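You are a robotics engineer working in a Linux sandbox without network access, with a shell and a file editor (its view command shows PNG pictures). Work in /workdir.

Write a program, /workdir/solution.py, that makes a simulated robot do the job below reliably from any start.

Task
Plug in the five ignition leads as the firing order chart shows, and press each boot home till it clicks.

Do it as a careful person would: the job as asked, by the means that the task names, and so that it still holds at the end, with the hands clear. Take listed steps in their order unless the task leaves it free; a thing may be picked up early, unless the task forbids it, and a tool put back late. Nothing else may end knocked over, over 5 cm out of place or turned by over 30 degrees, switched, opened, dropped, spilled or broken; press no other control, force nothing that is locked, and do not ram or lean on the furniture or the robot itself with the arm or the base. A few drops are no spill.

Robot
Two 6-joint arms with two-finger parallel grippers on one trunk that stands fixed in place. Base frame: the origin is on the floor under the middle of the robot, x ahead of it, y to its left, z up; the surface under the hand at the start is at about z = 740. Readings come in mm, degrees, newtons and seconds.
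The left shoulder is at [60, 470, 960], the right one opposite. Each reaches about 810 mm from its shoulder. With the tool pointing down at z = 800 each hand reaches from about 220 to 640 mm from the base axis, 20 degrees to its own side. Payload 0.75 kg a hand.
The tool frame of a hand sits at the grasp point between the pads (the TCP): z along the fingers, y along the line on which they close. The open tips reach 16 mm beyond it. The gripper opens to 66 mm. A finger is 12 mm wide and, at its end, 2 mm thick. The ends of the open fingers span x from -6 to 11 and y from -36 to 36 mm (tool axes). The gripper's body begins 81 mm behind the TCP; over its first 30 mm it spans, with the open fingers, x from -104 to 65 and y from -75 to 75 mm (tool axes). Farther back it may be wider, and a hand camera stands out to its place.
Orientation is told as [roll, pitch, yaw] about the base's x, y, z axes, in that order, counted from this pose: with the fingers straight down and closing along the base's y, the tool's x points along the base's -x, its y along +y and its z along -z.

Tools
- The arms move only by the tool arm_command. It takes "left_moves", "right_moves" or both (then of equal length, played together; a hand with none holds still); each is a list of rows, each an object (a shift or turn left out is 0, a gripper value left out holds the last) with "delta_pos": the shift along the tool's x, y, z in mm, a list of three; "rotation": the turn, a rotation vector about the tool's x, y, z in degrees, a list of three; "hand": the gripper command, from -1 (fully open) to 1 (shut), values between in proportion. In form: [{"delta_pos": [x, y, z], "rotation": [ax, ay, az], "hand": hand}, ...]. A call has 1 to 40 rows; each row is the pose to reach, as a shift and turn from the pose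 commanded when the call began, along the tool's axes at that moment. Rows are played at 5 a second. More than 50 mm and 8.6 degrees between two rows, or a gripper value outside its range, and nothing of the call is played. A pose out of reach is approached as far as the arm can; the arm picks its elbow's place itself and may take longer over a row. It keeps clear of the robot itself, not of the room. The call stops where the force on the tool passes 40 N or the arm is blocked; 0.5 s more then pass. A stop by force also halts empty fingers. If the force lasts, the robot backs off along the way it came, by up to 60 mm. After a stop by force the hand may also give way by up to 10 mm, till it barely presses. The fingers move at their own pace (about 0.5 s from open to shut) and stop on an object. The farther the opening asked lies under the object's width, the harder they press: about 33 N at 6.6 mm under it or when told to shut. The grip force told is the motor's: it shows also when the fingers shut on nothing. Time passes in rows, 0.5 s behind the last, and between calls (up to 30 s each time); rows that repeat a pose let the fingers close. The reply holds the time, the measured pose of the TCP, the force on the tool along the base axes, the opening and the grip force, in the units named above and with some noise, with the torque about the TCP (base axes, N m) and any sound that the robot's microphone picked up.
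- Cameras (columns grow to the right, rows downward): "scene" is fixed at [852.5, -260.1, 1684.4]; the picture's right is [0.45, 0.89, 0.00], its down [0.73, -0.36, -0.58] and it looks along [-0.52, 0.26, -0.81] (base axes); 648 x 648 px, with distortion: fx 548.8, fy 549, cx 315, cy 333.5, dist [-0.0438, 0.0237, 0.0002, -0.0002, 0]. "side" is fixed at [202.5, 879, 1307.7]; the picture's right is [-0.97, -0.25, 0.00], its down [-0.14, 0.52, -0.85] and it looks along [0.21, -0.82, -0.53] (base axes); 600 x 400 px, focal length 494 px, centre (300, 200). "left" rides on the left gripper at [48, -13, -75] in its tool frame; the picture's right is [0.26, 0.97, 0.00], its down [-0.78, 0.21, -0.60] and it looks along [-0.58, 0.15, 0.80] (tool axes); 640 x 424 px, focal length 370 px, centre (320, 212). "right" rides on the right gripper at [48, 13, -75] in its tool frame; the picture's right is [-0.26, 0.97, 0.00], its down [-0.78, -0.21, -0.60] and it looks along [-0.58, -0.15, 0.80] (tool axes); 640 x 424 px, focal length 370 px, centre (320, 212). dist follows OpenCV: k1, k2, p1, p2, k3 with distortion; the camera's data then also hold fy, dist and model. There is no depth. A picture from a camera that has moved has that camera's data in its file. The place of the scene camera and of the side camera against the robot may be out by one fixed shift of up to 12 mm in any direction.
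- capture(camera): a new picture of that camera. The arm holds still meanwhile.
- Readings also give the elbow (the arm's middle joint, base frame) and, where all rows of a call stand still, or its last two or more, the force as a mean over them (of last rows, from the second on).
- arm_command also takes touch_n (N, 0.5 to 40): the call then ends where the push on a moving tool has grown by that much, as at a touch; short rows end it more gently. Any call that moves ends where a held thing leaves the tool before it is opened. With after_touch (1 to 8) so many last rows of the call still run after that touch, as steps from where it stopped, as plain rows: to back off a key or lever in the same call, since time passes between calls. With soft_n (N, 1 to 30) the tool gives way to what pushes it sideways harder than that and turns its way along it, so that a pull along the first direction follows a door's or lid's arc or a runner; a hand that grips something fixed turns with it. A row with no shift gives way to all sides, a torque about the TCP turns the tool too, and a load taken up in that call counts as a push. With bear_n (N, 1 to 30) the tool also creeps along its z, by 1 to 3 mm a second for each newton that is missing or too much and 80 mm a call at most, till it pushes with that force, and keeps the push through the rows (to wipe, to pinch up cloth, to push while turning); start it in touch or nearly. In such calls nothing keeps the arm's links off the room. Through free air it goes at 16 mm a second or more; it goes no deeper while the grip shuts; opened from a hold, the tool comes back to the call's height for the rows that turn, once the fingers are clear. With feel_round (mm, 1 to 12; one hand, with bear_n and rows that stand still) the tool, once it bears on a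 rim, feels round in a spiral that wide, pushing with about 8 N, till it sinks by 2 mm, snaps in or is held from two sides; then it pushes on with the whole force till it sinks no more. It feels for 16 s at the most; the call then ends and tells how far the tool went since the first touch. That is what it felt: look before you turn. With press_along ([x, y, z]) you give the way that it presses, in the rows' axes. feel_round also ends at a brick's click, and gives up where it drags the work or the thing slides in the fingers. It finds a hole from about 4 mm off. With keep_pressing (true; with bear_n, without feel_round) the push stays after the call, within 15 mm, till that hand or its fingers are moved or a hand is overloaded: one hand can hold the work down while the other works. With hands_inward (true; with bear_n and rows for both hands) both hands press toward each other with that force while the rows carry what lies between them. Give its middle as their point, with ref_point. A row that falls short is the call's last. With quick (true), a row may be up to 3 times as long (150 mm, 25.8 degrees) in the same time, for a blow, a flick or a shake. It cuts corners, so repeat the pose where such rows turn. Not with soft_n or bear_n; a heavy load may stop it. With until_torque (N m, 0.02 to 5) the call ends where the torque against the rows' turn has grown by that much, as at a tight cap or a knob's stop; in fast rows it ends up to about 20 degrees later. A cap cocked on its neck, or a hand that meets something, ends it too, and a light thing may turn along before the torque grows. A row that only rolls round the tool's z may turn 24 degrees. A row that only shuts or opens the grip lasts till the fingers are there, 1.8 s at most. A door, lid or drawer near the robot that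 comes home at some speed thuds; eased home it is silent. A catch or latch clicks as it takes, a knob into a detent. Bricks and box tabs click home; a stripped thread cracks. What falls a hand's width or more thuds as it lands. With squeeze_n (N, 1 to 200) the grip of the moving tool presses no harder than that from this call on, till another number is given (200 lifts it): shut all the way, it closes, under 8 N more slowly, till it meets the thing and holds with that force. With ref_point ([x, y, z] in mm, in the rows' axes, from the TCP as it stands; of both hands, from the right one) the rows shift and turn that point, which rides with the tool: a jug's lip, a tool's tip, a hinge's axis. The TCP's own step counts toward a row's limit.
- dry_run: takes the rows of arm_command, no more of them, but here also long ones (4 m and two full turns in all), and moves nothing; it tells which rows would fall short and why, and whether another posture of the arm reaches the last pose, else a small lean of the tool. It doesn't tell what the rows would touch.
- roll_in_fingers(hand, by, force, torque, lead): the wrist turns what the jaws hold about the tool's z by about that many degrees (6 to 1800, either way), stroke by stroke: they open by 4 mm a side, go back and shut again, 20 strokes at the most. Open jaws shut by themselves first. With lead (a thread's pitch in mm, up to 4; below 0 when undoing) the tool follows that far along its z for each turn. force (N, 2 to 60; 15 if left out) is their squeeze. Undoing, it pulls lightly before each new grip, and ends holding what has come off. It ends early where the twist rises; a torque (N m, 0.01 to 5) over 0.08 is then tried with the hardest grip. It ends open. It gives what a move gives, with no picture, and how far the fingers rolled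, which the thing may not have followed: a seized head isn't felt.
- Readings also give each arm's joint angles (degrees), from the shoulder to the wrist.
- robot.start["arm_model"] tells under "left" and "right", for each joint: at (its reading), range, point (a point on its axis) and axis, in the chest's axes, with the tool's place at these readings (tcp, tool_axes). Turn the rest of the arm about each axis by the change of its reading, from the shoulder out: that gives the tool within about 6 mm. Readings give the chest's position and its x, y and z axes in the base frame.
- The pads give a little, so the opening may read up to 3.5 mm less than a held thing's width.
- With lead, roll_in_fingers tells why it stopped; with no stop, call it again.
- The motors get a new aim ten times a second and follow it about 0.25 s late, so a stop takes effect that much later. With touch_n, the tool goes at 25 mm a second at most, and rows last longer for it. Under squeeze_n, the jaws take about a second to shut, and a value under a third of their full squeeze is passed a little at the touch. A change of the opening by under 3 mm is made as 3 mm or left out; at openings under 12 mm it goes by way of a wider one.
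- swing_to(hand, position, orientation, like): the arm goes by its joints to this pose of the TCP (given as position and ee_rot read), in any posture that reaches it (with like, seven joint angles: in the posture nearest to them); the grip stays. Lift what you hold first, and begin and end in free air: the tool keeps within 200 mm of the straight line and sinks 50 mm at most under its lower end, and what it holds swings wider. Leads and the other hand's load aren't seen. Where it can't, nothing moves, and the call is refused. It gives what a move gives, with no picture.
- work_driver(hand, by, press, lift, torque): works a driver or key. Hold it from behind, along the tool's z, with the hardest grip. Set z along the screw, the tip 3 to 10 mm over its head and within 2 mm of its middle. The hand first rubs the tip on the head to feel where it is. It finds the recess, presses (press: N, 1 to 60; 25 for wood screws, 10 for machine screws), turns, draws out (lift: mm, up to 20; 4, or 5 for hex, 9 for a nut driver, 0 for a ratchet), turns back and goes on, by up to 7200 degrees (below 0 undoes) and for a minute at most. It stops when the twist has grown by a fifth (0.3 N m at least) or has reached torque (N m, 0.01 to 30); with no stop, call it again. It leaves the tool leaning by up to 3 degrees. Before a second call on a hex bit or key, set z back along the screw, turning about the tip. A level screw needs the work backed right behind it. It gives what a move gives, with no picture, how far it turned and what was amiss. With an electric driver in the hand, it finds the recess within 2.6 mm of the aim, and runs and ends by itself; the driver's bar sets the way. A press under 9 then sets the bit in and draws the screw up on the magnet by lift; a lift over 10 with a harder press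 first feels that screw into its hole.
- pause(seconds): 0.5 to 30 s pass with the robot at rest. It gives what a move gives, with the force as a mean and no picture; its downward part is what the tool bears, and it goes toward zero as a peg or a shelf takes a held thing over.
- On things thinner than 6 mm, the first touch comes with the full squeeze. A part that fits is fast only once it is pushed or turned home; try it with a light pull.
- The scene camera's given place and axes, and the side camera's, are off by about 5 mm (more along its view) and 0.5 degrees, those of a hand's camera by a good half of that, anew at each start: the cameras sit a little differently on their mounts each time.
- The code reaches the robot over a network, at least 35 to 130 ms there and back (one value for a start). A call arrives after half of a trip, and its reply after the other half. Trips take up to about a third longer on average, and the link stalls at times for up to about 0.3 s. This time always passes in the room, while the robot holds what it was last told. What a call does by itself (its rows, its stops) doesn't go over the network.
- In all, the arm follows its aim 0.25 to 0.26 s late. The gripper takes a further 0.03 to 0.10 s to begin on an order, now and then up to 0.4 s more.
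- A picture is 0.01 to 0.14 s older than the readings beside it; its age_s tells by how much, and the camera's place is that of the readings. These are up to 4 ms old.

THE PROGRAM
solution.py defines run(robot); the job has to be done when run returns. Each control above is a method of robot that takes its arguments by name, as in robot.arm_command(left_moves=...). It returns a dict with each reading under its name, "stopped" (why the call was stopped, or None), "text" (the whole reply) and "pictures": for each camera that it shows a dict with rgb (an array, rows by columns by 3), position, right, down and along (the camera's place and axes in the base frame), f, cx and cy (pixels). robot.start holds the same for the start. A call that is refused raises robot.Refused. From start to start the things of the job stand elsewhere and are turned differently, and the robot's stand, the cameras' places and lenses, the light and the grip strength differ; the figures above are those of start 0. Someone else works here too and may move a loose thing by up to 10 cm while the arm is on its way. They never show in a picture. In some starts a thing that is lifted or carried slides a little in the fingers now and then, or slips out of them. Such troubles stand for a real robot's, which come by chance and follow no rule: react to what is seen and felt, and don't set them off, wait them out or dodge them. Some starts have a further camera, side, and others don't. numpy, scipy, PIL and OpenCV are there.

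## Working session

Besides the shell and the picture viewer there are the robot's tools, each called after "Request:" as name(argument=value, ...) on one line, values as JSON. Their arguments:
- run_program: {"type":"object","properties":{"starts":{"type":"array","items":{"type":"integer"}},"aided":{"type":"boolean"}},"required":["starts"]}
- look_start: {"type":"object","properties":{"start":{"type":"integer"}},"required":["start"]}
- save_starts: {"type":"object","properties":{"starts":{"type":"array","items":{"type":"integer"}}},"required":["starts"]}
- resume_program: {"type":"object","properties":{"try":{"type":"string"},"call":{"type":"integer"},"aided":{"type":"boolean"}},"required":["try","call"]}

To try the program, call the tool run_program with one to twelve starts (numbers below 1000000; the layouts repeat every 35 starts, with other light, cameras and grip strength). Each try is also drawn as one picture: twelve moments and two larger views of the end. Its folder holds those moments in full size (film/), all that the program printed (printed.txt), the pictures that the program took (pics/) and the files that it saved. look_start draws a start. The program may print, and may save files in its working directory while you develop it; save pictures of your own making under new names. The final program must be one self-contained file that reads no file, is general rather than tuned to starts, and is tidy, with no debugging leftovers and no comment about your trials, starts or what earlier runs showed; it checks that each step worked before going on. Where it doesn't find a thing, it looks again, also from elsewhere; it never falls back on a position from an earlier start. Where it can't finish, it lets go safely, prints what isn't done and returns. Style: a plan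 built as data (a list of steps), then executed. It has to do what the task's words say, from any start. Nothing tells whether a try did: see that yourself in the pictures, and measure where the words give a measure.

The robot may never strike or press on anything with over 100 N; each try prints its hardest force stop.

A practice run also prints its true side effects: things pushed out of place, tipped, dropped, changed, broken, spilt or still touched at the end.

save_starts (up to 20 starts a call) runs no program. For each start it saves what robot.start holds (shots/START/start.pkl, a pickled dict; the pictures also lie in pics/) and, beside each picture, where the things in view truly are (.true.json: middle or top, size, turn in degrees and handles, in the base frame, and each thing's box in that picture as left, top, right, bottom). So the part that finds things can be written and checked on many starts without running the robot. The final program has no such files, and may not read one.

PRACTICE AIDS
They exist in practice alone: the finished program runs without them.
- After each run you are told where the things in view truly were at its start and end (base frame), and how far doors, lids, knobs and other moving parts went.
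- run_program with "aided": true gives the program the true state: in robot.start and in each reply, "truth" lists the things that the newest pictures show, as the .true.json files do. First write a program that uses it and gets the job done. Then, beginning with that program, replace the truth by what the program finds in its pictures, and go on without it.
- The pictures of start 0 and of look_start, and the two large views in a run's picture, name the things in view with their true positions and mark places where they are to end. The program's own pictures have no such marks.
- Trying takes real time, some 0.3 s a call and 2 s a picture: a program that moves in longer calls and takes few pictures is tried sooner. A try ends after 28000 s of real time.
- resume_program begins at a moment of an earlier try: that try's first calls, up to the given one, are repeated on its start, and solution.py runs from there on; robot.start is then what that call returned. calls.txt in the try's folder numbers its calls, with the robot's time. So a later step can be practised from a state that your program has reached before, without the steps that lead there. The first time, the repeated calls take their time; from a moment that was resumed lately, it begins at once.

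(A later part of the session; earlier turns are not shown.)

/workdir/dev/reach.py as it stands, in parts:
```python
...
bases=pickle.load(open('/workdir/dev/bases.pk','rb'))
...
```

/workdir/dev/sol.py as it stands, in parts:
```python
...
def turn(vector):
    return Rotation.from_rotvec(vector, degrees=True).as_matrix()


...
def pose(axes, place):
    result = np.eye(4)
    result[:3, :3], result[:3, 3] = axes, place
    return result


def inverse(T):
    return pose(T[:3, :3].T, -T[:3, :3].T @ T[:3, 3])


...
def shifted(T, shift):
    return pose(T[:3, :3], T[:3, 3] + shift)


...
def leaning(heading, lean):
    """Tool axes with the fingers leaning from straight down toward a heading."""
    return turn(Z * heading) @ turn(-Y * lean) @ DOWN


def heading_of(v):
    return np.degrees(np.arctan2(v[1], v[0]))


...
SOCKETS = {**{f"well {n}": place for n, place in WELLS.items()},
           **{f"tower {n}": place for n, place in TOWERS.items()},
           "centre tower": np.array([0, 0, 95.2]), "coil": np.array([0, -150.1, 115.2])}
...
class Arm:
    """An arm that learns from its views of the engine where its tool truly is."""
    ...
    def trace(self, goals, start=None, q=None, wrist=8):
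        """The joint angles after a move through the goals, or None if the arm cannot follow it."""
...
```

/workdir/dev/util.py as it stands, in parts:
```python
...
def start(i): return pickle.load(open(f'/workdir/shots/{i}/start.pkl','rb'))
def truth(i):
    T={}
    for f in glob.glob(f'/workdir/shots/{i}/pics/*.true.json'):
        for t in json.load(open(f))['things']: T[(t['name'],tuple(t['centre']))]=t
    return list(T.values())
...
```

```bash
cd /workdir; cat src/c_view.py
```

```text
# ------------------------------------------------------------------ pictures

def given_pose(picture):
    return pose(squared_up(np.c_[picture["right"], picture["down"], picture["along"]]), picture["position"])


class View:
    """A picture, with its camera's pose in the engine's frame."""

    def __init__(self, picture, camera):
        self.pose = camera
        self.rgb = np.ascontiguousarray(picture["rgb"])
        self.focal = np.array([picture["f"], picture.get("fy", picture["f"])])
        self.centre = np.array([picture["cx"], picture["cy"]]) - 0.5
        self.distortion = np.array(picture.get("dist", np.zeros(5)), float)
        self.covered = np.zeros(self.rgb.shape[:2], np.uint8)
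        soft = cv2.GaussianBlur(self.rgb.astype(np.float32), (0, 0), 0.7)
        total = soft.sum(2) + 40
        # brightness, redness, yellowness
        self.tones = np.dstack([np.log(total), 4 * (soft[..., 0] - soft[..., 1]) / total,
                                4 * (soft[..., 1] - soft[..., 2]) / total])

    @property
    def eye(self):
        return self.pose[:3, 3]

    def project(self, points, camera=None):
        local = apply(inverse(self.pose if camera is None else camera), points)
        flat = local[..., :2] / np.maximum(local[..., 2:], 1.0)
        r2 = np.minimum((flat ** 2).sum(-1, keepdims=True), 2.0)
        k1, k2, _, _, k3 = self.distortion
        return flat * (1 + r2 * (k1 + r2 * (k2 + r2 * k3))) * self.focal + self.centre

    def rays(self, pixels):
        bent = flat = (np.asarray(pixels, float) - self.centre) / self.focal
        k1, k2, _, _, k3 = self.distortion
        for _ in range(4):
            r2 = (flat ** 2).sum(-1, keepdims=True)
            flat = bent / (1 + r2 * (k1 + r2 * (k2 + r2 * k3)))
        return unit(np.concatenate([flat, np.ones_like(flat[..., :1])], -1) @ self.pose[:3, :3].T)

    def on_level(self, pixels, z):
        """Where the rays of these pixels meet the level z."""
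        rays = self.rays(pixels)
        return self.eye + rays * (z - self.eye[2]) / np.minimum(rays[..., 2:], -1e-3)

    def shows(self, pixels, border=3):
        """Which pixels lie in the picture and are not covered."""
        size = np.array(self.covered.shape[::-1])
        u, v = np.moveaxis(np.clip(np.round(pixels), 0, size - 1).astype(int), -1, 0)
        return ((pixels > border) & (pixels < size - 1 - border)).all(-1) & (self.covered[v, u] == 0)

    def cover(self, points, margin=4):
        """Mark the convex body round these points as standing in the way."""
        hull = cv2.convexHull(np.clip(self.project(points), -5000, 5000).astype(np.int32))
        cv2.fillConvexPoly(self.covered, hull, 1)
        cv2.polylines(self.covered, [hull], True, 1, 2 * margin)

    def sample(self, pixels, image=None):
        flat = np.asarray(pixels, np.float32).reshape(-1, 2)
        image = self.tones if image is None else image
        padded = np.pad(flat, ((0, -len(flat) % 256), (0, 0))).reshape(-1, 256, 2)
        values = cv2.remap(image, padded, None, cv2.INTER_LINEAR, borderMode=cv2.BORDER_REPLICATE)
        return values.reshape(-1, *image.shape[2:])[:len(flat)].reshape(*np.shape(pixels)[:-1], *image.shape[2:])

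    def edge_pixels(self, points, tangents, camera=None):
        """Pixels and normals of model edges; a circle's normals point outward."""
        pixels = self.project(points, camera)
        along = unit(self.project(points + 0.1 * tangents, camera) - pixels)
        return pixels, np.c_[-along[:, 1], along[:, 0]]

    def nearest_edges(self, pixels, normals, reach, strength):
        """Seek along each normal for an edge: its pixel and how much to trust it."""
        steps = np.arange(-reach - 0.5, reach + 0.75, 0.5)
        lines = pixels[:, None] + steps[:, None] * normals[:, None]
        tones = np.mean([self.sample(lines + k * normals[:, None, ::-1] * [1, -1]) for k in (-1, 0, 1)], axis=0)
        rise, steps = strength(tones[:, 2:] - tones[:, :-2]), steps[1:-1]
        peaks = (rise[:, 1:-1] >= rise[:, 2:]) & (rise[:, 1:-1] > rise[:, :-2])
        merit = peaks * np.sqrt(np.maximum(rise[:, 1:-1], 0)) * np.exp(-1.4 * (steps[1:-1] / reach) ** 2)
        best = merit.argmax(1) + 1
        a, b, c = (rise[np.arange(len(rise)), best + k] for k in (-1, 0, 1))
        offset = steps[best] + 0.25 * np.clip((a - c) / np.minimum(a - 2 * b + c, -1e-9), -1, 1)
        return pixels + offset[:, None] * normals, np.clip((b - 0.012) / 0.05, 0, 1) * (merit.max(1) > 0)

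    def edge_maps(self, blur):
        """How strongly an edge runs through each pixel, for eight directions of its normal."""
        gx, gy = cv2.Sobel(self.tones, -1, 1, 0) / 8, cv2.Sobel(self.tones, -1, 0, 1) / 8
        across = [np.minimum(norm(gx * np.float32(np.cos(a)) + gy * np.float32(np.sin(a))) / 0.08, 1)
                  for a in np.arange(8) * np.pi / 8]
        return np.array([cv2.GaussianBlur(across[k] - 0.7 * across[k - 4], (0, 0), blur) * (self.covered == 0)
                         for k in range(8)])


def direction_bins(normals):
    return np.round(np.arctan2(normals[:, 1], normals[:, 0]) * 8 / np.pi).astype(int) % 8


Fit = namedtuple("Fit", "pose information count share")


def fit_engine(view, camera, reaches, stiffness=1.0):
    """The camera pose near the given one at which the engine's edges meet those of the picture."""
    prior, x = np.diag([0.5, 0.5, 0.5, 0.05, 0.05, 0.05]) * stiffness, np.zeros(6)
    for reach in reaches:
        now = camera @ nudge(x)
        points, tangents, dark = ENGINE.outline(now[:3, 3])
        pixels, normals = view.edge_pixels(points, tangents, now)
        seen = view.shows(pixels)
        if seen.sum() < 30:
            return Fit(camera, np.zeros((6, 6)), 0, 0)
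        points, normals, dark = points[seen], normals[seen], dark[seen]
        found, trust = view.nearest_edges(pixels[seen], normals, reach,
                                          lambda g: np.where(dark[:, None], g[..., 0], norm(g)))
        for _ in range(3):
            miss, J = slopes(lambda v: ((view.project(points, camera @ nudge(v)) - found) * normals).sum(1), x)
            weight = trust / (1 + (miss / max(0.6, reach / 4)) ** 2) ** 2
            information = J.T @ (weight[:, None] * J)
            x = x - np.linalg.solve(information + prior, J.T @ (weight * miss) + prior @ x)
    return Fit(camera @ nudge(x), information, weight.sum(), weight.mean())


def seek_engine_from_hand(view):
    """Fit the engine in a picture whose camera pose may be out by several degrees."""
    maps, guesses = np.pad(view.edge_maps(2.0), ((0, 0), (70, 70), (70, 70))), []
    for roll in (-9, -6, -3, 0, 3, 6, 9):
        for depth in (-15, 0, 15):
            camera = view.pose @ nudge([0, 0, roll, 0, 0, depth])
            pixels, normals = view.edge_pixels(*ENGINE.outline(camera[:3, 3])[:2], camera)
            seen = view.shows(pixels)
            votes = np.zeros((141, 141), np.float32)
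            for (u, v), k in zip(pixels[seen].astype(int), direction_bins(normals[seen])):
                votes += maps[k, v:v + 141, u:u + 141]
            dv, du = np.degrees((np.array(np.unravel_index(votes.argmax(), votes.shape)) - 70) / view.focal / 1.1)
            guesses.append((votes.max(), camera @ nudge([dv, -du, 0, 0, 0, 0])))
    guesses.sort(key=lambda guess: -guess[0])
    return max((fit_engine(view, camera, (10, 7, 5, 3, 2, 2)) for _, camera in guesses[:4]), key=lambda f: f.count)


def seek_engine_on_table(picture):
    """Search the table in a fixed camera's picture: the engine's pose in the base frame, and the fit."""
    view = View(picture, given_pose(picture))
    maps, best = view.edge_maps(1.2), (-np.inf, None)
    size = np.array(maps.shape[:0:-1])
    places = np.mgrid[250:600:4, -250:300:4, TABLE_Z:TABLE_Z + 1].reshape(3, -1).T
    for yaw in (0, -4, 4, -8, 8):
        middle = pose(turn(Z * yaw), places.mean(0))
        points, tangents, _ = ENGINE.outline(apply(inverse(middle), view.eye))
        points, tangents = points[::3] @ middle[:3, :3].T, tangents[::3] @ middle[:3, :3].T
        bins = direction_bins(view.edge_pixels(points + middle[:3, 3], tangents)[1])
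        votes = np.zeros(len(places))
        for point, k in zip(points, bins):
            u, v = np.clip(np.round(view.project(places + point)), 0, size - 1).astype(int).T
            votes += maps[k, v, u] / len(points)
        if votes.max() > best[0]:
            best = votes.max(), pose(middle[:3, :3], places[votes.argmax()])
    fit = fit_engine(view, inverse(best[1]) @ view.pose, (4, 3, 2, 2))
    return view.pose @ inverse(fit.pose), fit


def fit_boot(views, shape, guess, doubt, reaches=(12, 8, 5, 3, 2, 2)):
    """The boot's pose near the guess; doubt tells how far off that may be (turns and shifts, its own axes)."""
    prior, x = np.diag(1 / np.array(doubt, float) ** 2), np.zeros(6)
    for reach in reaches:
        now, sightings = guess @ nudge(x), []
        for view in views:
            points, tangents = shape.outline(apply(inverse(now), view.eye))
            pixels, normals = view.edge_pixels(points, tangents, inverse(now) @ view.pose)
            seen = view.shows(pixels)
            if seen.sum() > 10:
                sightings.append((view, points[seen], normals[seen],
                                  *view.nearest_edges(pixels[seen], normals[seen], reach, norm)))
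        if not sightings:
            return Fit(guess, prior, 0, 0)

        def misses(v):
            return np.concatenate([((view.project(apply(guess @ nudge(v), points)) - found) * normals).sum(1)
                                   for view, points, normals, found, _ in sightings])

        for _ in range(3):
            miss, J = slopes(misses, x)
            weight = np.concatenate([s[4] for s in sightings]) / (1 + (miss / max(0.8, reach / 3)) ** 2) ** 2
            information = J.T @ (weight[:, None] * J) * (2 / max(reach, 2)) ** 2 + prior
            x = x - np.linalg.solve(information, J.T @ (weight * miss) * (2 / max(reach, 2)) ** 2 + prior @ x)
    return Fit(guess @ nudge(x), information, weight.sum(), weight.mean())
```

```bash
cd /workdir; cat src/d_arm.py
```

```text
# ---------------------------------------------------------------------- arms

OPEN = 66.0
NO_PUSH = (np.zeros(3), np.zeros(3))  # a point and a force in the tool's frame
# One finger as seen in the tool's frame, with its pad at y = 0.
FINGER = np.array([(-5, 1, 16), (7.5, 0.7, 16), (7.5, 3, 16), (-5, 3, 16),
                   (-22, 4, -55), (29, 4, -45), (29, 19, -50), (-22, 19, -55)], float)


def fingers(width):
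    return [(FINGER + Y * width / 2) * [1, side, 1] for side in (1, -1)]


class Linkage:
    """An arm's six joints, as the robot describes them."""

    USED = [0, 1, 3, 4, 5, 6]
    MASSES = np.array([0, 0.8, 0.32, 0.41, 0.12, 0.62])  # kg
    GIVE = np.array([0.4, 0.15, 0.17, 0.65, 0.47, 1.0])  # degrees per N m
    FRICTION = np.array([0.29, 0.1, 0.45, 0.13, 0.13, 0.3])  # degrees

    def __init__(self, model, chest):
        self.at, self.range = np.array(model["at"])[self.USED], np.array(model["range"])[self.USED]
        self.points = apply(chest, np.array(model["point"])[self.USED])
        self.axes = unit(np.array(model["axis"])[self.USED]) @ chest[:3, :3].T
        self.home = chest @ pose(squared_up(np.array(model["tool_axes"]).T), model["tcp"])

    def chain(self, q):
        """The tool's pose and each joint's point and axis."""
        T, points, axes = np.eye(4), np.empty((6, 3)), np.empty((6, 3))
        for k, R in enumerate(turn(self.axes * (q - self.at)[:, None])):
            points[k], axes[k] = apply(T, self.points[k]), T[:3, :3] @ self.axes[k]
            T = T @ pose(R, self.points[k] - R @ self.points[k])
        return T @ self.home, points, axes

    def tool(self, q):
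        return self.chain(q)[0]

    def solve(self, goal, q):
        """The joint angles near q that come nearest to the goal, and whether they reach it."""
        for _ in range(30):
            T, points, axes = self.chain(q)
            miss = np.r_[3 * turn_of(goal[:3, :3] @ T[:3, :3].T), goal[:3, 3] - T[:3, 3]]
            if np.abs(miss).max() < 0.02:
                return q, True
            J = np.vstack([3 * axes.T, np.radians(np.cross(axes, T[:3, 3] - points).T)])
            step = np.linalg.solve(J.T @ J + 0.003 * np.eye(6), J.T @ miss)
            q = q + step / max(1, np.abs(step).max() / 15)
        return q, False

    def room(self, q):
        """Degrees to the nearest joint limit."""
        return min((q - self.range[:, 0]).min(), (self.range[:, 1] - q).min())

    def lead(self, q, way, push):
        """How far the soft joints' commands must lead to bear the arm, move it this way and push so."""
        T, points, axes = self.chain(q)
        middles = np.array([points[0], 0.3 * points[1] + 0.7 * points[2], *(points[2:5] + points[3:]) / 2,
                            apply(T, [-12, 0, -100])])

        def torques(places, forces):
            return np.einsum("jkd,jd->jk", np.cross(places - points[:, None], forces), axes) / 1000

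        weight = np.triu(torques(middles, np.outer(self.MASSES, 9.81 * Z))).sum(1)
        pushing = torques(apply(T, push[0])[None], T[:3, :3] @ push[1])[:, 0]
        friction = self.FRICTION + [0, 0.09 * abs(weight[1] + pushing[1]), 0, 0, 0, 0]
        return self.GIVE * (weight + pushing) + way * friction


class Arm:
    """An arm that learns from its views of the engine where its tool truly is."""

    # How far off the joint readings, the camera's mount and the base may be.
    DOUBT = np.array([1.5, 0.6, 0.8, 3, 2, 3] + [0.25] * 3 + [3] * 3 + [0.15, 0.15, 0.5] + [12] * 3)

    def __init__(self, robot, name, base):
        start = robot.start
        self.robot, self.name, self.side, self.base = robot, name, 1 if name == "left" else -1, base
        self.links = Linkage(start["arm_model"][name], pose(np.array(start["chest axes"]).T, start["chest position"]))
        self.errors, self.sightings = np.zeros(18), []
        self.opening = OPEN
        self.trim = np.zeros((2, 6))
        self.read(start)
        self.command = self.told
        self.mount = inverse(self.told) @ given_pose(start["pictures"][name])

    # What the readings tell

    def read(self, reply):
        self.reply = reply
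        axes = Rotation.from_euler("xyz", reply[self.name + "_ee_rot"], degrees=True).as_matrix() @ DOWN
        self.told = pose(axes, reply[self.name + "_position"])
        self.q = self.links.solve(self.told, np.array(reply[self.name + "_joint angles"])[Linkage.USED])[0]
        self.width = reply[self.name + "_grip_width"]
        self.force = np.array(reply.get(self.name + "_mean force", reply[self.name + "_force"]))

    def true_tool(self, q, errors=None):
        errors = self.errors if errors is None else errors
        return nudge(errors[12:]) @ self.base @ self.links.tool(q + errors[:6])

    def true_mount(self, errors=None):
        return self.mount @ nudge((self.errors if errors is None else errors)[6:12])

    @property
    def tool(self):
        return self.true_tool(self.q)

    def joints_for(self, goal, q=None):
        """The joint readings at which the tool truly is at the goal, and whether it gets there."""
        goal = inverse(nudge(self.errors[12:]) @ self.base) @ goal
        q, reached = self.links.solve(goal, (self.q if q is None else q) + self.errors[:6])
        return q - self.errors[:6], reached

    def trace(self, goals, start=None, q=None, wrist=8):
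        """The joint angles after a move through the goals, or None if the arm cannot follow it."""
        now = self.tool if start is None else start
        for goal in goals:
            for T in between(now, goal, 60, 12):
                q, reached = self.joints_for(T, q)
                if not reached or self.links.room(q) < 3 or q[4] < wrist:
                    return None
            now = goal
        return q

    # Looking

    def measure_mount(self):
        """Note where the camera is said to sit on the tool; the arm must be at rest."""
        self.mount = inverse(self.told) @ given_pose(self.robot.capture(camera=self.name)["pictures"][self.name])

    def look(self):
        picture = self.robot.capture(camera=self.name)["pictures"][self.name]
        self.q = self.links.solve(given_pose(picture) @ inverse(self.mount), self.q)[0]
        view = View(picture, self.tool @ self.true_mount())
        for finger in fingers(self.width):
            view.cover(apply(self.tool, finger), 5 if len(self.sightings) > 3 else 14)
        return view

    def learn(self, fit):
        """Refine the arm's errors by one more sighting of the engine."""
        spread = np.linalg.inv(fit.information / 4 + 1e-4 * np.eye(6)) + np.diag([0.04] * 3 + [0.2] * 3) ** 2
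        self.sightings.append((self.q, fit.pose, np.linalg.cholesky(np.linalg.inv(spread)).T))

        def misses(errors):
            mount = self.true_mount(errors)
            return np.concatenate([weight @ gap(camera, self.true_tool(q, errors) @ mount)
                                   for q, camera, weight in self.sightings])

        for _ in range(3):
            miss, J = slopes(misses, self.errors)
            weight = np.repeat(1 / (1 + (miss.reshape(-1, 6) ** 2).sum(1) / 40), 6)
            self.errors = self.errors - np.linalg.solve(J.T @ (weight[:, None] * J) + np.diag(self.DOUBT ** -2),
                                                        J.T @ (weight * miss) + self.errors / self.DOUBT ** 2)

    def aimed(self, axes, target, distance, pixel_rise=14):
        """The tool pose with these axes whose camera sees the target clear of the fingers."""
        mount = self.true_mount()
        way = axes @ mount[:3, :3] @ turn(X * pixel_rise) @ Z
        return pose(axes, np.asarray(target) - way * distance - axes @ mount[:3, 3])

    # Moving

    def play(self, commands, **options):
        """Play poses given in the robot's own terms. True if all of them were played."""
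        commands = [T for A, B in zip([self.command] + commands, commands) for T in between(A, B, 49, 8.4)]
        for first in range(0, len(commands), 40):
            batch = commands[first:first + 40]
            rows = [{"rotation": step[:3].tolist(), "delta_pos": step[3:].tolist(), "hand": 1 - 2 * self.opening / OPEN}
                    for step in (gap(self.command, T) for T in batch)]
            self.read(self.robot.arm_command(**{self.name + "_moves": rows}, **options))
            if self.reply["stopped"] or any("out of reach" in key for key in self.reply):
                self.command = self.told
                return False
            self.command = batch[-1]
        return True

    def command_for(self, q, way=0, push=NO_PUSH):
        """What to command so that the joints, moving this way (-1 to 1 each), come to q."""
        trim = self.trim[0] * (1 - way) / 2 + self.trim[1] * (1 + way) / 2
        return self.links.tool(q + self.links.lead(q, way, push) + trim)

    def move(self, *goals, step=33.0, **options):
        """Move the tool along straight lines through the goals and let it stand there."""
        path, now = [self.q], self.tool
        for goal in goals:
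            for T in between(now, goal, step, step / 5.5):
                path.append(self.joints_for(T, path[-1])[0])
            now = goal
        if len(path) > 3:
            path[-1:] = [path[-1] + share * (path[-2] - path[-1]) for share in (0.4, 0.1, 0)]
        ways = np.clip(np.diff(path, axis=0) / 0.04, -1, 1)
        self.way, self.aim = ways[-1], path[-1]
        commands = [self.command_for(q, way) for q, way in zip(path[1:], ways)]
        return self.play(commands + [commands[-1]] * 2 + [self.command_for(path[-1])], **options)

    def settle(self, goal, within=0.6, point=(0, 0, 0)):
        """Move to the goal and correct what friction leaves, until this point of the tool is there."""
        for _ in range(6):
            if not self.move(goal):
                return False
            if norm(apply(self.tool, point) - apply(goal, point)) < within:
                break
            miss = np.clip(self.aim - self.q, -0.4, 0.4)
            self.trim = np.clip(self.trim + 0.8 * miss * [self.way < -0.5, self.way > 0.5], -0.5, 0.5)
        return True

    def swing(self, goal, q=None):
        """Go by the joints; afterwards the commanded pose is known exactly."""
        q = self.joints_for(goal, q)[0]
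        T = self.links.tool(q)
        angles = Rotation.from_matrix(T[:3, :3] @ DOWN).as_euler("xyz", degrees=True)
        self.read(self.robot.swing_to(hand=self.name, position=T[:3, 3].tolist(), orientation=angles.tolist(),
                                      like=np.insert(q, 2, 0).tolist()))
        self.command = T

    def grip(self, opening, **options):
        self.opening = opening
        self.play([self.command] * 3, **options)

    def rest(self, seconds=0.5):
        self.read(self.robot.pause(seconds=seconds))
```

```bash
cd /workdir; cat src/e_setup.py dev/ex.py dev/rec.py dev/util.py solution.py
```

```text
# ------------------------------------------------------- getting one's bearings

# heading (toward the arm's own side), lean, camera distance
BEARING_VIEWS = ((-45, 5, 290), (-100, 5, 250), (-90, 40, 260), (-45, 30, 215), (5, 45, 235), (25, 5, 230),
                 (-30, -25, 220))


def park(arm):
    return arm.move(shifted(arm.tool, Z * max(0, 230 - arm.tool[2, 3])), parking_pose(arm))


def parking_pose(arm):
    return pose(DOWN, apply(arm.base, arm.links.points[1]) + [270, -40 * arm.side, 70])


def find_engine(robot, pictures):
    """The base frame's pose in the engine's frame, from the fixed cameras."""
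    for name in ("scene", "side"):
        if name in pictures:
            place, fit = seek_engine_on_table(pictures[name])
            if fit.share > 0.3 and fit.count > 150:
                yaw = heading_of(place[:3, 0])
                return inverse(pose(turn(Z * yaw), [*place[:2, 3], TABLE_Z]))
    return None


def calibrate(arm):
    """Look at the engine from several sides to learn the arm's errors."""
    target = np.array([30, 10 if arm.side > 0 else -95, 65])
    for heading, lean, distance in BEARING_VIEWS:
        goals = (arm.aimed(leaning(arm.side * heading, lean + more), target, distance) for more in range(0, 45, 5))
        goal = next((T for T in goals if T[2, 3] > 150 and arm.trace([T], wrist=-90) is not None), None)
        if goal is None:
            continue
        arm.move(goal)
        arm.rest()
        if not arm.sightings:
            arm.measure_mount()
        view = arm.look()
        fit = fit_engine(view, view.pose, (6, 4, 3, 2)) if len(arm.sightings) > 3 else seek_engine_from_hand(view)
        print(arm.name, heading, lean, gap(view.pose, fit.pose), round(fit.count), round(fit.share, 2))
        if fit.share > 0.33 and fit.count > 70:
            arm.learn(fit)
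    print(arm.errors)
    if len(arm.sightings) < 4:
        raise Trouble(f"the {arm.name} hand's camera does not find the engine")


from sol import *
import rec,pickle
V=[]
def shot(a,tag):
    v=a.look(); V.append((tag,a.name,v.rgb,v.pose,a.tool,a.width)); pickle.dump(V,open('V.pk','wb')); return v
def fixed(robot,cam,tag):
    r=robot.capture(camera=cam); V.append((tag,cam,r['pictures'][cam]['rgb'])); pickle.dump(V,open('V.pk','wb'))
    if r.get('truth'): print(tag,[(t['name'][:9],(np.array(t['centre'])+[-399,-61,-740]).tolist(),t.get('yaw'),t.get('tilt')) for t in r['truth'] if 'red' in t['name'] and 'boot' in t['name'] and t['centre'][1]>-100])
def pick(a,shape,c,yaw):
    B=boot_pose(c,turn(Z*yaw)@X)
    def G(B): return pose(leaning(heading_of(-B[:3,2]),-42),apply(B,[0,0,-17])*[1,1,0]+Z*17.8)
    a.opening=34; a.move(shifted(G(B),Z*150)); a.settle(shifted(G(B),Z*25),1.5)
    f=fit_boot([shot(a,'pre')],shape,B,[3,10,1,8,3,8]); print('pre',gap(B,f.pose),f.share); B=f.pose
    a.settle(G(B),1.2); a.grip(0); a.rest()
    f=fit_boot([shot(a,'grip')],shape,B,[3,3,1,2,2,3]); print('grip',gap(B,f.pose),f.share,a.width)
    return inverse(a.tool)@f.pose
def upright(held,heading):
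    """Tool axes that hold the boot tip down."""
    A=leaning(heading,48); d=A@held[:3,2]; w=np.cross(d,-Z)
    return turn(unit(w)*angle_between(d,-Z))@A
def plug(a,shape,held,name,heading,off=(0,0,0),other=None):
    S=SOCKETS[name]; fix=np.eye(4)
    def at(z,fix=np.eye(4)):
        H=upright(held,heading); return inverse(fix)@pose(H,S+off+Z*z-H@apply(held,shape.tip))
    a.move(at(35)); a.settle(at(10),1)
    v=shot(a,'hover'); f=fit_boot([v],shape,a.tool@held,[4,2,1,1,2,3]); print('inhand',gap(a.tool@held,f.pose),f.share); held=inverse(a.tool)@f.pose
    v.cover(apply(f.pose,shape.outline(apply(inverse(f.pose),v.eye))[0]),3)
    e=fit_engine(v,v.pose,(8,5,3,2,2)); fix=e.pose@inverse(v.pose); tip=apply(held,shape.tip); print('engine',gap(v.pose,e.pose),e.count,e.share,apply(fix@a.tool,tip)-apply(a.tool,tip))
    H=at(0,fix)[:3,:3]
    def show(tag): print(tag,'tip',apply(fix@a.tool,tip)-S,'rot',turn_of(a.tool[:3,:3]@H.T),'F',a.force,a.width)
    a.settle(at(4,fix),.5,tip); show('hover')
    way=np.sign(a.joints_for(at(-14,fix))[0]-a.q)*[0,1,1,1,1,1]
    for k in range(30):
        z=(apply(fix@a.tool,tip)-S)[2]
        if k and z>z0-1: F+=4
        elif not k: F=0
        z0=z
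        if F>36: break
        q=a.joints_for(at(max(z-(3 if z>-shape.pin+16 or z>-3 else 3),-shape.pin-1),fix))[0]; a.play([a.command_for(q,way,(tip,H.T@(-Z*F)))]*3); show(f'F{F}')
        if 'click' in a.reply['text'].lower(): print(a.reply['text']); break
    shot(a,'pushed')
    return held,fix,at
"""Development wrapper: records replies, logs to a file, saves and restores state for resumed tries."""
import pickle, os, sys, time, numpy as np
np.set_printoptions(suppress=True,linewidth=220,precision=2)
class Rec:
    def __init__(s,robot):
        s._r=robot; s.start=robot.start; s.Refused=robot.Refused; s.n=0; s.f=open('rec.pk','wb'); s.last=robot.start; s.truth=robot.start.get('truth')
        pickle.dump(('start',{},robot.start),s.f)
    def __getattr__(s,name):
        def call(**kw):
            s.n+=1
            r=getattr(s._r,name)(**kw); pickle.dump((name,kw,r),s.f); s.f.flush(); s.last=r
            if r.get('truth') is not None: s.truth=r['truth']
            ex={k:v for k,v in r.items() if not k.startswith(('left_','right_','left joints','right joints','chest','text','pictures','time','truth','taken')) and v}
            if ex: print(f'  [{s.n} {name}]',ex)
            return r
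        return call
def tolog(): sys.stdout=open('log.txt','w',buffering=1)
def load(d):
    out=[]
    with open(d+'/rec.pk','rb') as f:
        while True:
            try: out.append(pickle.load(f))
            except Exception: return out
def save_state(arms,extra=None,name='state.pk'):
    pickle.dump(([dict(a.__dict__,robot=None) for a in arms],extra),open(name,'wb'))
def load_state(path,robot,cls):
    S=pickle.load(open(path,'rb'))
    D,extra=S if isinstance(S,tuple) else (S,None)
    arms=[]
    for d in D:
        a=cls.__new__(cls); a.trim=np.zeros((2,6)); a.__dict__.update(d); a.robot=robot; arms.append(a)
    return arms,extra
import pickle, json, glob, numpy as np, cv2
def start(i): return pickle.load(open(f'/workdir/shots/{i}/start.pkl','rb'))
def truth(i):
    T={}
    for f in glob.glob(f'/workdir/shots/{i}/pics/*.true.json'):
        for t in json.load(open(f))['things']: T[(t['name'],tuple(t['centre']))]=t
    return list(T.values())
def proj(p,P):
    P=np.atleast_2d(P)-np.array(p['position'])
    z=P@np.array(p['along']); x=P@np.array(p['right'])/z; y=P@np.array(p['down'])/z
    if 'dist' in p:
        k1,k2,p1,p2,k3=p['dist']; r=x*x+y*y; g=1+k1*r+k2*r*r+k3*r**3
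        x,y=x*g+2*p1*x*y+p2*(r+2*x*x), y*g+p1*(r+2*y*y)+2*p2*x*y
    return np.c_[p['f']*x+p['cx'],p.get('fy',p['f'])*y+p['cy']]
def ortho(p,z,x0=150,x1=700,y0=-300,y1=300,s=1.0):
    xs=np.arange(x1,x0,-s); ys=np.arange(y1,y0,-s)
    X,Y=np.meshgrid(xs,ys,indexing='ij')
    uv=proj(p,np.c_[X.ravel(),Y.ravel(),np.full(X.size,z)]).astype(np.float32).reshape(*X.shape,2)
    return cv2.remap(p['rgb'],uv[...,0],uv[...,1],cv2.INTER_CUBIC)
def sheet(ims,n,name):
    h=max(i.shape[0] for i in ims); w=max(i.shape[1] for i in ims)
    ims=[cv2.copyMakeBorder(i,0,h-i.shape[0],0,w-i.shape[1],cv2.BORDER_CONSTANT) for i in ims]
    while len(ims)%n: ims.append(np.zeros_like(ims[0]))
    cv2.imwrite('/workdir/v/'+name+'.png',np.vstack([np.hstack(ims[k:k+n]) for k in range(0,len(ims),n)])[...,::-1])
def crop_fit(v,shape,T,k=3,w=140,h=330):
    import sol
    P,_=shape.outline(sol.apply(sol.inverse(T),v.eye)); px=v.project(sol.apply(T,P)); px0=px; px=px[v.shows(px)]
    im=cv2.resize(v.rgb,None,fx=k,fy=k,interpolation=cv2.INTER_CUBIC)
    for u in px: cv2.circle(im,tuple(np.round(u*k+(k-1)/2).astype(int)),1,(0,255,255),-1)
    m=np.clip(((px0.max(0)+px0.min(0))/2*k).astype(int),0,[im.shape[1],im.shape[0]]); im=np.pad(im,((400,400),(400,400),(0,0)))
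    return im[m[1]+400-h:m[1]+400+h,m[0]+400-w:m[0]+400+w]
def mkview(v,margin=1,dz=0):
    import sol
    w=sol.View(dict(rgb=v[2],f=370.1,cx=320,cy=212),sol.shifted(v[3],[0,0,dz]))
    for f in sol.fingers(v[5]): w.cover(sol.apply(v[4],f)+[0,0,dz],margin)
    return w
import sys; sys.path.insert(0,'/workdir/dev')
from ex import *
import re
def run(robot):
    rec.tolog()
    a=Arm(robot,'left',np.eye(4)); a.swing(pose(DOWN,(330,250,1000))); b=Arm(robot,'right',np.eye(4)); b.swing(pose(DOWN,(330,-430,1030)))
    first=True
    for opening in(66,30):
      a.grip(opening)
      for hd,lean in((-90,-42),(90,-42),(-90,-30),(-90,0),(0,-42),(0,-20),(0,0),(0,48),(-30,-42),(-60,-42),(-120,-42),(180,-42)):
        for y in(100,):
            out=[]
            for x in(190,205,220,235,250,280,310):
                G=pose(leaning(hd,lean),(x,y,758)); rows=[{"rotation":s[:3].tolist(),"delta_pos":s[3:].tolist(),"hand":1-2*opening/66} for s in (gap(a.command,T) for T in (shifted(G,Z*200),G))]
                r=robot.dry_run(left_moves=rows)
                if first: print(r); first=False
                t=r['text']; m=re.findall(r"row (\d)[^;]*?(body|reach|limit|itself|other)[^;]*; short by ([\d.]+)",t)
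                out.append(m or ('ok' if 'short by' not in t else t[:200]))
            print(opening,hd,lean,y,out)
```

View /workdir/start0/pics/000_scene.png

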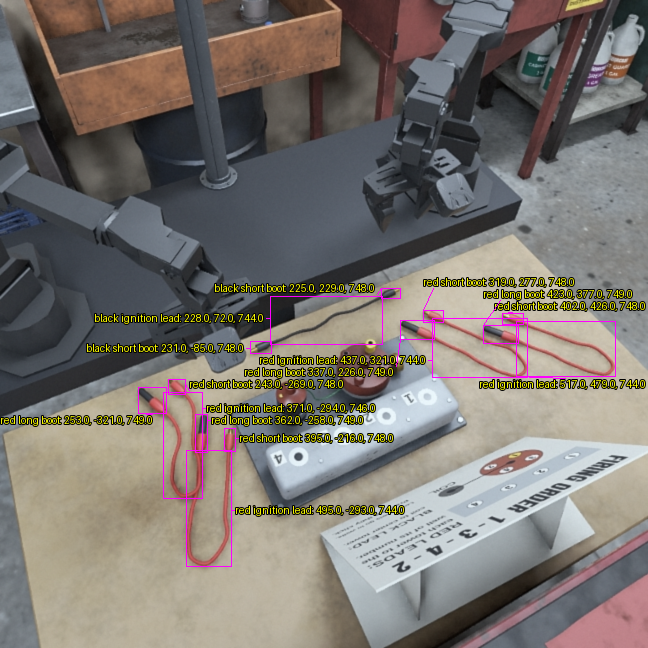

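```bash
cd /workdir; cat dev/reach.py; ls v | head -100; ls runs; python3 -c "
import sys; sys.path.insert(0,'dev')
import util
for t in util.truth(0): print(t)
"
```

```text
from sol import *
from util import *
np.set_printoptions(suppress=True,precision=1,linewidth=220)
bases=pickle.load(open('/workdir/dev/bases.pk','rb'))
def block(low,high,step=12):
    g=np.stack(np.meshgrid(*[np.linspace(a,b,max(2,int((b-a)/step)+2)) for a,b in zip(low,high)],indexing='ij'),-1)
    keep=np.ones(g.shape[:3],bool); keep[1:-1,1:-1,1:-1]=False
    return g[keep]
def hand(width,side):
    P=[]
    for f in fingers(width):
        for t in np.linspace(0,1.35,12):
            quad=f[:4]*(1-t)+f[4:]*t; P+=[quad,(quad+np.roll(quad,1,0))/2]
    P+=[block((-32,-42-width/2,-111),(32,42+width/2,-81)),block((37,-13*side-12,-95),(65,-13*side+12,-72)),block((-101,-22,-120),(-55,22,-90)),block((-30,-30,-230),(30,30,-111),20)]
    return np.concatenate(P)
def clear(P,plugged):
    d=[ENGINE.distance(P).min(),P[:,2].min(),((165+.5*P[:,2]-P[:,0])*.9).min()-10]
    for s in plugged:
        sh=LONG if 'well' in s else SHORT
        d.append(min(c.distance(P).min() for c in turned(SOCKETS[s],Z,(sh.radius,0),(sh.radius,sh.body),(4,sh.body+10),(2,sh.body+40))))
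    return min(d)
if __name__=='__main__':
    def heads(s,plugged,side,ang=48):
        out=''
        for h in range(-150,151,15):
            A=leaning(h,ang); T=pose(A,SOCKETS[s]+Z*17.5+turn(Z*h)@X*-9.3)
            P=np.concatenate([apply(T,hand(w,side)) for w in(16,28)]); P=P[norm((P-SOCKETS[s])[:,:2])>20]
            out+=f'{clear(P,plugged):4.0f}'
        return out
    print(' '*22,''.join(f'{h:4d}' for h in range(-150,151,15)))
    for order in (['tower 3','well 3','tower 4','well 4','centre tower','coil','well 2','tower 2','well 1','tower 1'],['centre tower','coil','tower 3','well 3','tower 4','well 4','well 2','tower 2','well 1','tower 1'],['well 2','tower 2','well 1','tower 1','tower 3','well 3','tower 4','well 4','centre tower','coil']):
        print()
        for k,s in enumerate(order): print(f'{s:22s}',heads(s,order[:k],1 if s[-1] in '12r' else -1))
    print()
    for i in (12,13,33,2,10,0,20,5,3,28,29,30):
        st=start(i)
        class Rb: start=st
        print(i,inverse(bases[i])[:2,3])
        for h in('left','right'):
            a=Arm(Rb,h,bases[i]); row=[]
            for s in SOCKETS:
                ok=[]
                for hd in range(-150,151,15):
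                    T=pose(leaning(hd,48),SOCKETS[s]+Z*17.5+turn(Z*hd)@X*-9.3)
                    q=a.trace([shifted(T,Z*120),T],wrist=-200)
                    if q is not None and abs(q[4])>15 and q[2]>15: ok.append(hd)
                row.append(f"{s[0]+s[-1]}:{min(ok)}..{max(ok)}" if ok else f"{s[0]+s[-1]}:-")
            print('   ',h[0],' '.join(row))
a.png
b.png
lay.png
sc0.png
sc1.png
sc2.png
sc3.png
sc4.png
003_start0
004_start0
005_start1
005_start20
005_start5
006_start0
007_start0
007_start1
007_start20
007_start5
008_start0
009_start0
010_start0
011_start0
012_start0
{'name': 'red ignition lead', 'centre': [517.0, 479.0, 744.0], 'corners': [[581.0, 541.0, 743.0], [418.0, 438.0, 748.0], [451.0, 398.0, 749.0], [597.0, 510.0, 743.0]], 'top_z': 749.0, 'box': [501, 189, 517, 294]}
{'name': 'red short boot', 'centre': [402.0, 426.0, 748.0], 'size': [17.0, 17.0, 44.0], 'yaw': 126.0, 'tilt': 90, 'foot_top_z': [737.0, 759.0], 'box': [504, 156, 521, 190]}
{'name': 'red long boot', 'centre': [423.0, 377.0, 749.0], 'size': [19.0, 19.0, 72.0], 'yaw': 126.0, 'tilt': 90, 'foot_top_z': [736.0, 761.0], 'box': [458, 149, 478, 193]}
{'name': 'red ignition lead', 'centre': [437.0, 321.0, 744.0], 'corners': [[506.0, 378.0, 743.0], [336.0, 287.0, 748.0], [365.0, 245.0, 749.0], [519.0, 346.0, 743.0]], 'top_z': 749.0, 'box': [384, 87, 446, 233]}
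{'name': 'red short boot', 'centre': [319.0, 277.0, 748.0], 'size': [17.0, 17.0, 44.0], 'yaw': 122.0, 'tilt': 90, 'foot_top_z': [737.0, 759.0], 'box': [424, 42, 443, 88]}
{'name': 'red long boot', 'centre': [337.0, 226.0, 749.0], 'size': [19.0, 19.0, 72.0], 'yaw': 122.0, 'tilt': 90, 'foot_top_z': [736.0, 761.0], 'box': [369, 28, 394, 103]}
{'name': 'red ignition lead', 'centre': [495.0, -293.0, 744.0], 'corners': [[413.0, -224.0, 748.0], [392.0, -272.0, 748.0], [560.0, -349.0, 743.0], [580.0, -321.0, 743.0]], 'top_z': 748.0}
{'name': 'red short boot', 'centre': [395.0, -216.0, 748.0], 'size': [17.0, 17.0, 44.0], 'yaw': 65.0, 'tilt': 90, 'foot_top_z': [737.0, 759.0]}
{'name': 'red long boot', 'centre': [362.0, -258.0, 749.0], 'size': [19.0, 19.0, 72.0], 'yaw': 65.0, 'tilt': 90, 'foot_top_z': [736.0, 761.0]}
{'name': 'red ignition lead', 'centre': [371.0, -294.0, 746.0], 'corners': [[261.0, -261.0, 748.0], [284.0, -308.0, 749.0], [456.0, -329.0, 746.0], [458.0, -300.0, 750.0]], 'top_z': 752.0}
{'name': 'red short boot', 'centre': [243.0, -269.0, 748.0], 'size': [17.0, 17.0, 44.0], 'yaw': 113.0, 'tilt': 90, 'foot_top_z': [737.0, 759.0]}
{'name': 'red long boot', 'centre': [253.0, -321.0, 749.0], 'size': [19.0, 19.0, 72.0], 'yaw': 113.0, 'tilt': 90, 'foot_top_z': [736.0, 761.0]}
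{'name': 'black ignition lead', 'centre': [228.0, 72.0, 744.0], 'corners': [[225.0, 209.0, 748.0], [225.0, 209.0, 748.0], [230.0, -65.0, 748.0], [230.0, -65.0, 748.0]], 'top_z': 748.0}
{'name': 'black short boot', 'centre': [225.0, 229.0, 748.0], 'size': [17.0, 17.0, 44.0], 'yaw': 1.0, 'tilt': 90, 'foot_top_z': [737.0, 759.0]}
{'name': 'black short boot', 'centre': [231.0, -85.0, 748.0], 'size': [17.0, 17.0, 44.0], 'yaw': -179.0, 'tilt': 90, 'foot_top_z': [737.0, 759.0]}
```

```bash
cd /workdir/dev; cat > reach2.py <<'E'
from reach import *
import sys
print(start(0)['arm_model']['left']['range'],start(0)['arm_model']['right']['range'])
print([ (i,inverse(bases[i])[:2,3].round().tolist(),round(heading_of(inverse(bases[i])[:3,0]))) for i in range(35)])
need={'right':['tower 1','tower 2','well 3','well 4','coil'],'left':['tower 3','tower 4','well 1','well 2','centre tower']}
for i in (3,5,28,29,30,12,13,33,2,10):
    st=start(i)
    class Rb: start=st
    print(i,inverse(bases[i])[:2,3])
    for h in('left','right'):
        a=Arm(Rb,h,bases[i])
        for lean in (48,60,72):
            row=[]
            for s in need[h]:
                ok=[];el=0
                for hd in range(-135,136,15):
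                    T=pose(leaning(hd,lean),SOCKETS[s]+Z*17.5+turn(Z*hd)@X*-9.3)
                    q=a.trace([shifted(T,Z*120),T],wrist=-200)
                    if q is not None and q[2]>15: ok.append(hd); el=max(el,q[2])
                row.append(f"{s[0]+s[-1]}:{min(ok)}..{max(ok)}({el:.0f})" if ok else f"{s[0]+s[-1]}:-")
            print('   ',h[0],lean,' '.join(row))
E
time python3 reach2.py
```

```text
[[-175.0, 175.0], [-104.0, 70.0], [0.0, 0.0], [2.0, 178.0], [-175.0, 175.0], [-105.0, 126.0], [-175.0, 175.0]] [[-175.0, 175.0], [-104.0, 70.0], [0.0, 0.0], [2.0, 178.0], [-175.0, 175.0], [-105.0, 126.0], [-175.0, 175.0]]
[(0, [406.0, 66.0], 0), (1, [447.0, 6.0], 0), (2, [458.0, 8.0], 0), (3, [458.0, 165.0], 1), (4, [406.0, 123.0], 0), (5, [390.0, 169.0], 0), (6, [397.0, 46.0], 0), (7, [454.0, 2.0], 0), (8, [347.0, 94.0], 0), (9, [459.0, 12.0], 0), (10, [341.0, 14.0], 0), (11, [441.0, 1.0], 0), (12, [449.0, -53.0], 0), (13, [448.0, -40.0], 0), (14, [393.0, 26.0], 0), (15, [449.0, 19.0], 0), (16, [352.0, 72.0], 0), (17, [407.0, 108.0], 0), (18, [397.0, 14.0], 0), (19, [397.0, 61.0], 0), (20, [337.0, 102.0], -1), (21, [402.0, 100.0], -1), (22, [392.0, 105.0], 0), (23, [383.0, 8.0], 0), (24, [393.0, 58.0], 0), (25, [449.0, 22.0], 0), (26, [445.0, 71.0], 0), (27, [448.0, 56.0], 0), (28, [452.0, 154.0], 0), (29, [451.0, 156.0], 0), (30, [440.0, 118.0], 0), (31, [442.0, 10.0], 0), (32, [398.0, 60.0], 0), (33, [391.0, -32.0], 0), (34, [398.0, 73.0], 0)]
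3 [458.3 165. ]
    l 48 t3:-135..75(120) t4:-135..60(113) w1:-105..60(108) w2:-105..45(97) cr:-135..75(121)
    l 60 t3:-135..60(125) t4:-135..45(119) w1:-105..60(114) w2:-105..30(102) cr:-135..60(127)
    l 72 t3:-120..60(128) t4:-120..45(122) w1:-105..45(116) w2:-90..30(105) cr:-135..60(130)
    r 48 t1:- t2:30..90(58) w3:30..60(45) w4:0..90(72) cl:-15..105(88)
    r 60 t1:45..75(47) t2:30..90(69) w3:30..75(58) w4:0..90(81) cl:-15..105(96)
    r 72 t1:45..75(56) t2:30..90(74) w3:30..60(61) w4:0..90(85) cl:-15..105(101)
5 [390.2 169. ]
    l 48 t3:-135..90(133) t4:-135..75(126) w1:-135..75(123) w2:-135..60(112) cr:-135..75(134)
    l 60 t3:-135..75(138) t4:-135..60(132) w1:-135..75(128) w2:-120..45(118) cr:-135..75(139)
    l 72 t3:-135..75(141) t4:-135..60(133) w1:-120..60(129) w2:-120..45(120) cr:-135..60(139)
    r 48 t1:45..75(48) t2:30..105(70) w3:15..90(66) w4:-15..105(89) cl:-15..135(99)
    r 60 t1:45..90(61) t2:15..105(79) w3:15..90(75) w4:-15..105(93) cl:-15..135(106)
    r 72 t1:45..90(67) t2:15..105(84) w3:15..90(80) w4:-15..105(97) cl:-15..135(110)
28 [451.7 154.2]
    l 48 t3:-135..75(120) t4:-135..60(112) w1:-120..60(108) w2:-105..45(97) cr:-135..75(121)
    l 60 t3:-135..60(125) t4:-135..45(119) w1:-105..60(113) w2:-105..30(103) cr:-135..60(127)
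    l 72 t3:-135..60(128) t4:-120..45(121) w1:-105..45(117) w2:-90..30(105) cr:-135..60(125)
    r 48 t1:- t2:30..90(63) w3:30..75(53) w4:-15..90(78) cl:-15..120(92)
    r 60 t1:45..75(54) t2:15..105(73) w3:15..75(65) w4:-15..90(86) cl:-15..120(100)
    r 72 t1:45..75(61) t2:15..90(79) w3:15..75(67) w4:0..90(88) cl:-15..120(104)
29 [450.8 155.7]
    l 48 t3:-135..75(120) t4:-135..60(113) w1:-120..60(108) w2:-105..45(97) cr:-135..75(122)
    l 60 t3:-135..60(125) t4:-135..45(119) w1:-105..60(114) w2:-105..30(104) cr:-135..60(127)
    l 72 t3:-135..60(128) t4:-120..45(122) w1:-105..45(117) w2:-105..30(105) cr:-135..60(130)
    r 48 t1:- t2:30..90(63) w3:30..75(53) w4:-15..90(77) cl:-15..120(92)
    r 60 t1:45..75(54) t2:15..105(73) w3:15..75(64) w4:-15..90(85) cl:-15..120(100)
    r 72 t1:45..75(61) t2:15..90(78) w3:15..75(67) w4:0..90(88) cl:-15..120(104)
30 [440.4 118. ]
    l 48 t3:-135..60(117) t4:-135..45(109) w1:-120..60(106) w2:-105..30(93) cr:-135..60(118)
    l 60 t3:-135..60(123) t4:-135..45(115) w1:-105..45(112) w2:-105..30(100) cr:-135..60(124)
    l 72 t3:-135..45(126) t4:-120..30(117) w1:-105..45(113) w2:-105..30(103) cr:-135..45(125)
    r 48 t1:30..90(60) t2:15..105(77) w3:0..90(68) w4:-15..105(88) cl:-30..120(102)
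    r 60 t1:30..90(70) t2:0..105(86) w3:0..90(74) w4:-15..105(95) cl:-30..120(109)
    r 72 t1:30..90(73) t2:15..105(88) w3:0..90(79) w4:-15..90(98) cl:-30..120(112)
12 [449.1 -53. ]
    l 48 t3:-105..0(83) t4:-90..-15(68) w1:-90..0(73) w2:-60..-30(46) cr:-105..0(81)
    l 60 t3:-105..0(91) t4:-90..-15(77) w1:-90..0(82) w2:-75..-30(59) cr:-105..0(89)
    l 72 t3:-105..0(95) t4:-90..-15(82) w1:-90..0(84) w2:-75..-30(65) cr:-105..0(93)
    r 48 t1:-30..135(104) t2:-45..135(114) w3:-45..105(101) w4:-60..120(111) cl:-75..135(128)
    r 60 t1:-30..135(111) t2:-45..135(119) w3:-45..105(105) w4:-60..105(117) cl:-75..135(133)
    r 72 t1:-30..120(113) t2:-45..135(122) w3:-30..105(108) w4:-60..105(119) cl:-60..135(133)
13 [448.3 -40.4]
    l 48 t3:-105..15(86) t4:-90..-15(72) w1:-90..0(77) w2:-75..-30(52) cr:-105..0(85)
    l 60 t3:-105..15(94) t4:-105..0(81) w1:-90..0(85) w2:-75..-15(63) cr:-105..0(92)
    l 72 t3:-105..15(96) t4:-90..0(85) w1:-90..0(87) w2:-75..-15(66) cr:-105..0(96)
    r 48 t1:-30..135(102) t2:-45..135(112) w3:-45..105(99) w4:-60..120(110) cl:-75..135(126)
    r 60 t1:-30..135(108) t2:-45..135(117) w3:-30..105(105) w4:-60..105(115) cl:-75..135(132)
    r 72 t1:-15..120(112) t2:-30..135(120) w3:-30..105(107) w4:-45..105(118) cl:-60..135(132)
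33 [391.4 -32.2]
    l 48 t3:-120..15(98) t4:-120..0(86) w1:-105..15(92) w2:-90..0(71) cr:-120..15(97)
    l 60 t3:-120..15(105) t4:-120..0(93) w1:-105..15(98) w2:-90..0(79) cr:-120..15(103)
    l 72 t3:-120..15(108) t4:-105..0(98) w1:-105..15(99) w2:-90..-15(84) cr:-120..15(106)
    r 48 t1:-30..135(109) t2:-45..135(119) w3:-45..120(109) w4:-75..135(121) cl:-75..135(135)
    r 60 t1:-30..135(115) t2:-45..135(125) w3:-45..120(115) w4:-75..135(127) cl:-75..135(140)
    r 72 t1:-15..135(118) t2:-45..135(124) w3:-45..120(113) w4:-60..120(127) cl:-60..135(144)
2 [457.9   7.6]
    l 48 t3:-120..15(95) t4:-105..0(83) w1:-90..15(84) w2:-75..-15(65) cr:-120..15(94)
    l 60 t3:-120..30(102) t4:-105..15(91) w1:-90..15(91) w2:-75..0(74) cr:-120..15(101)
    l 72 t3:-105..15(103) t4:-105..0(94) w1:-90..15(95) w2:-75..0(76) cr:-120..15(104)
    r 48 t1:0..120(89) t2:-30..120(101) w3:-30..105(88) w4:-45..105(102) cl:-60..135(118)
    r 60 t1:-15..120(97) t2:-30..120(108) w3:-30..90(95) w4:-45..105(108) cl:-60..135(124)
    r 72 t1:0..120(101) t2:-15..120(111) w3:-15..90(99) w4:-45..105(109) cl:-60..135(127)
10 [340.6  13.9]
    l 48 t3:-135..45(115) t4:-135..30(105) w1:-135..45(110) w2:-120..15(93) cr:-135..30(114)
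    l 60 t3:-135..45(121) t4:-135..15(111) w1:-135..45(116) w2:-120..15(100) cr:-135..30(120)
    l 72 t3:-135..30(124) t4:-135..15(113) w1:-120..30(116) w2:-105..15(103) cr:-135..30(121)
    r 48 t1:-15..135(105) t2:-45..135(117) w3:-45..135(112) w4:-75..135(124) cl:-75..135(135)
    r 60 t1:-15..135(112) t2:-30..135(123) w3:-45..135(117) w4:-75..135(129) cl:-60..135(141)
    r 72 t1:-15..135(114) t2:-30..135(124) w3:-30..120(118) w4:-60..135(127) cl:-60..135(141)
real	0m33.378s
user	0m33.402s
sys	0m0.075s
```

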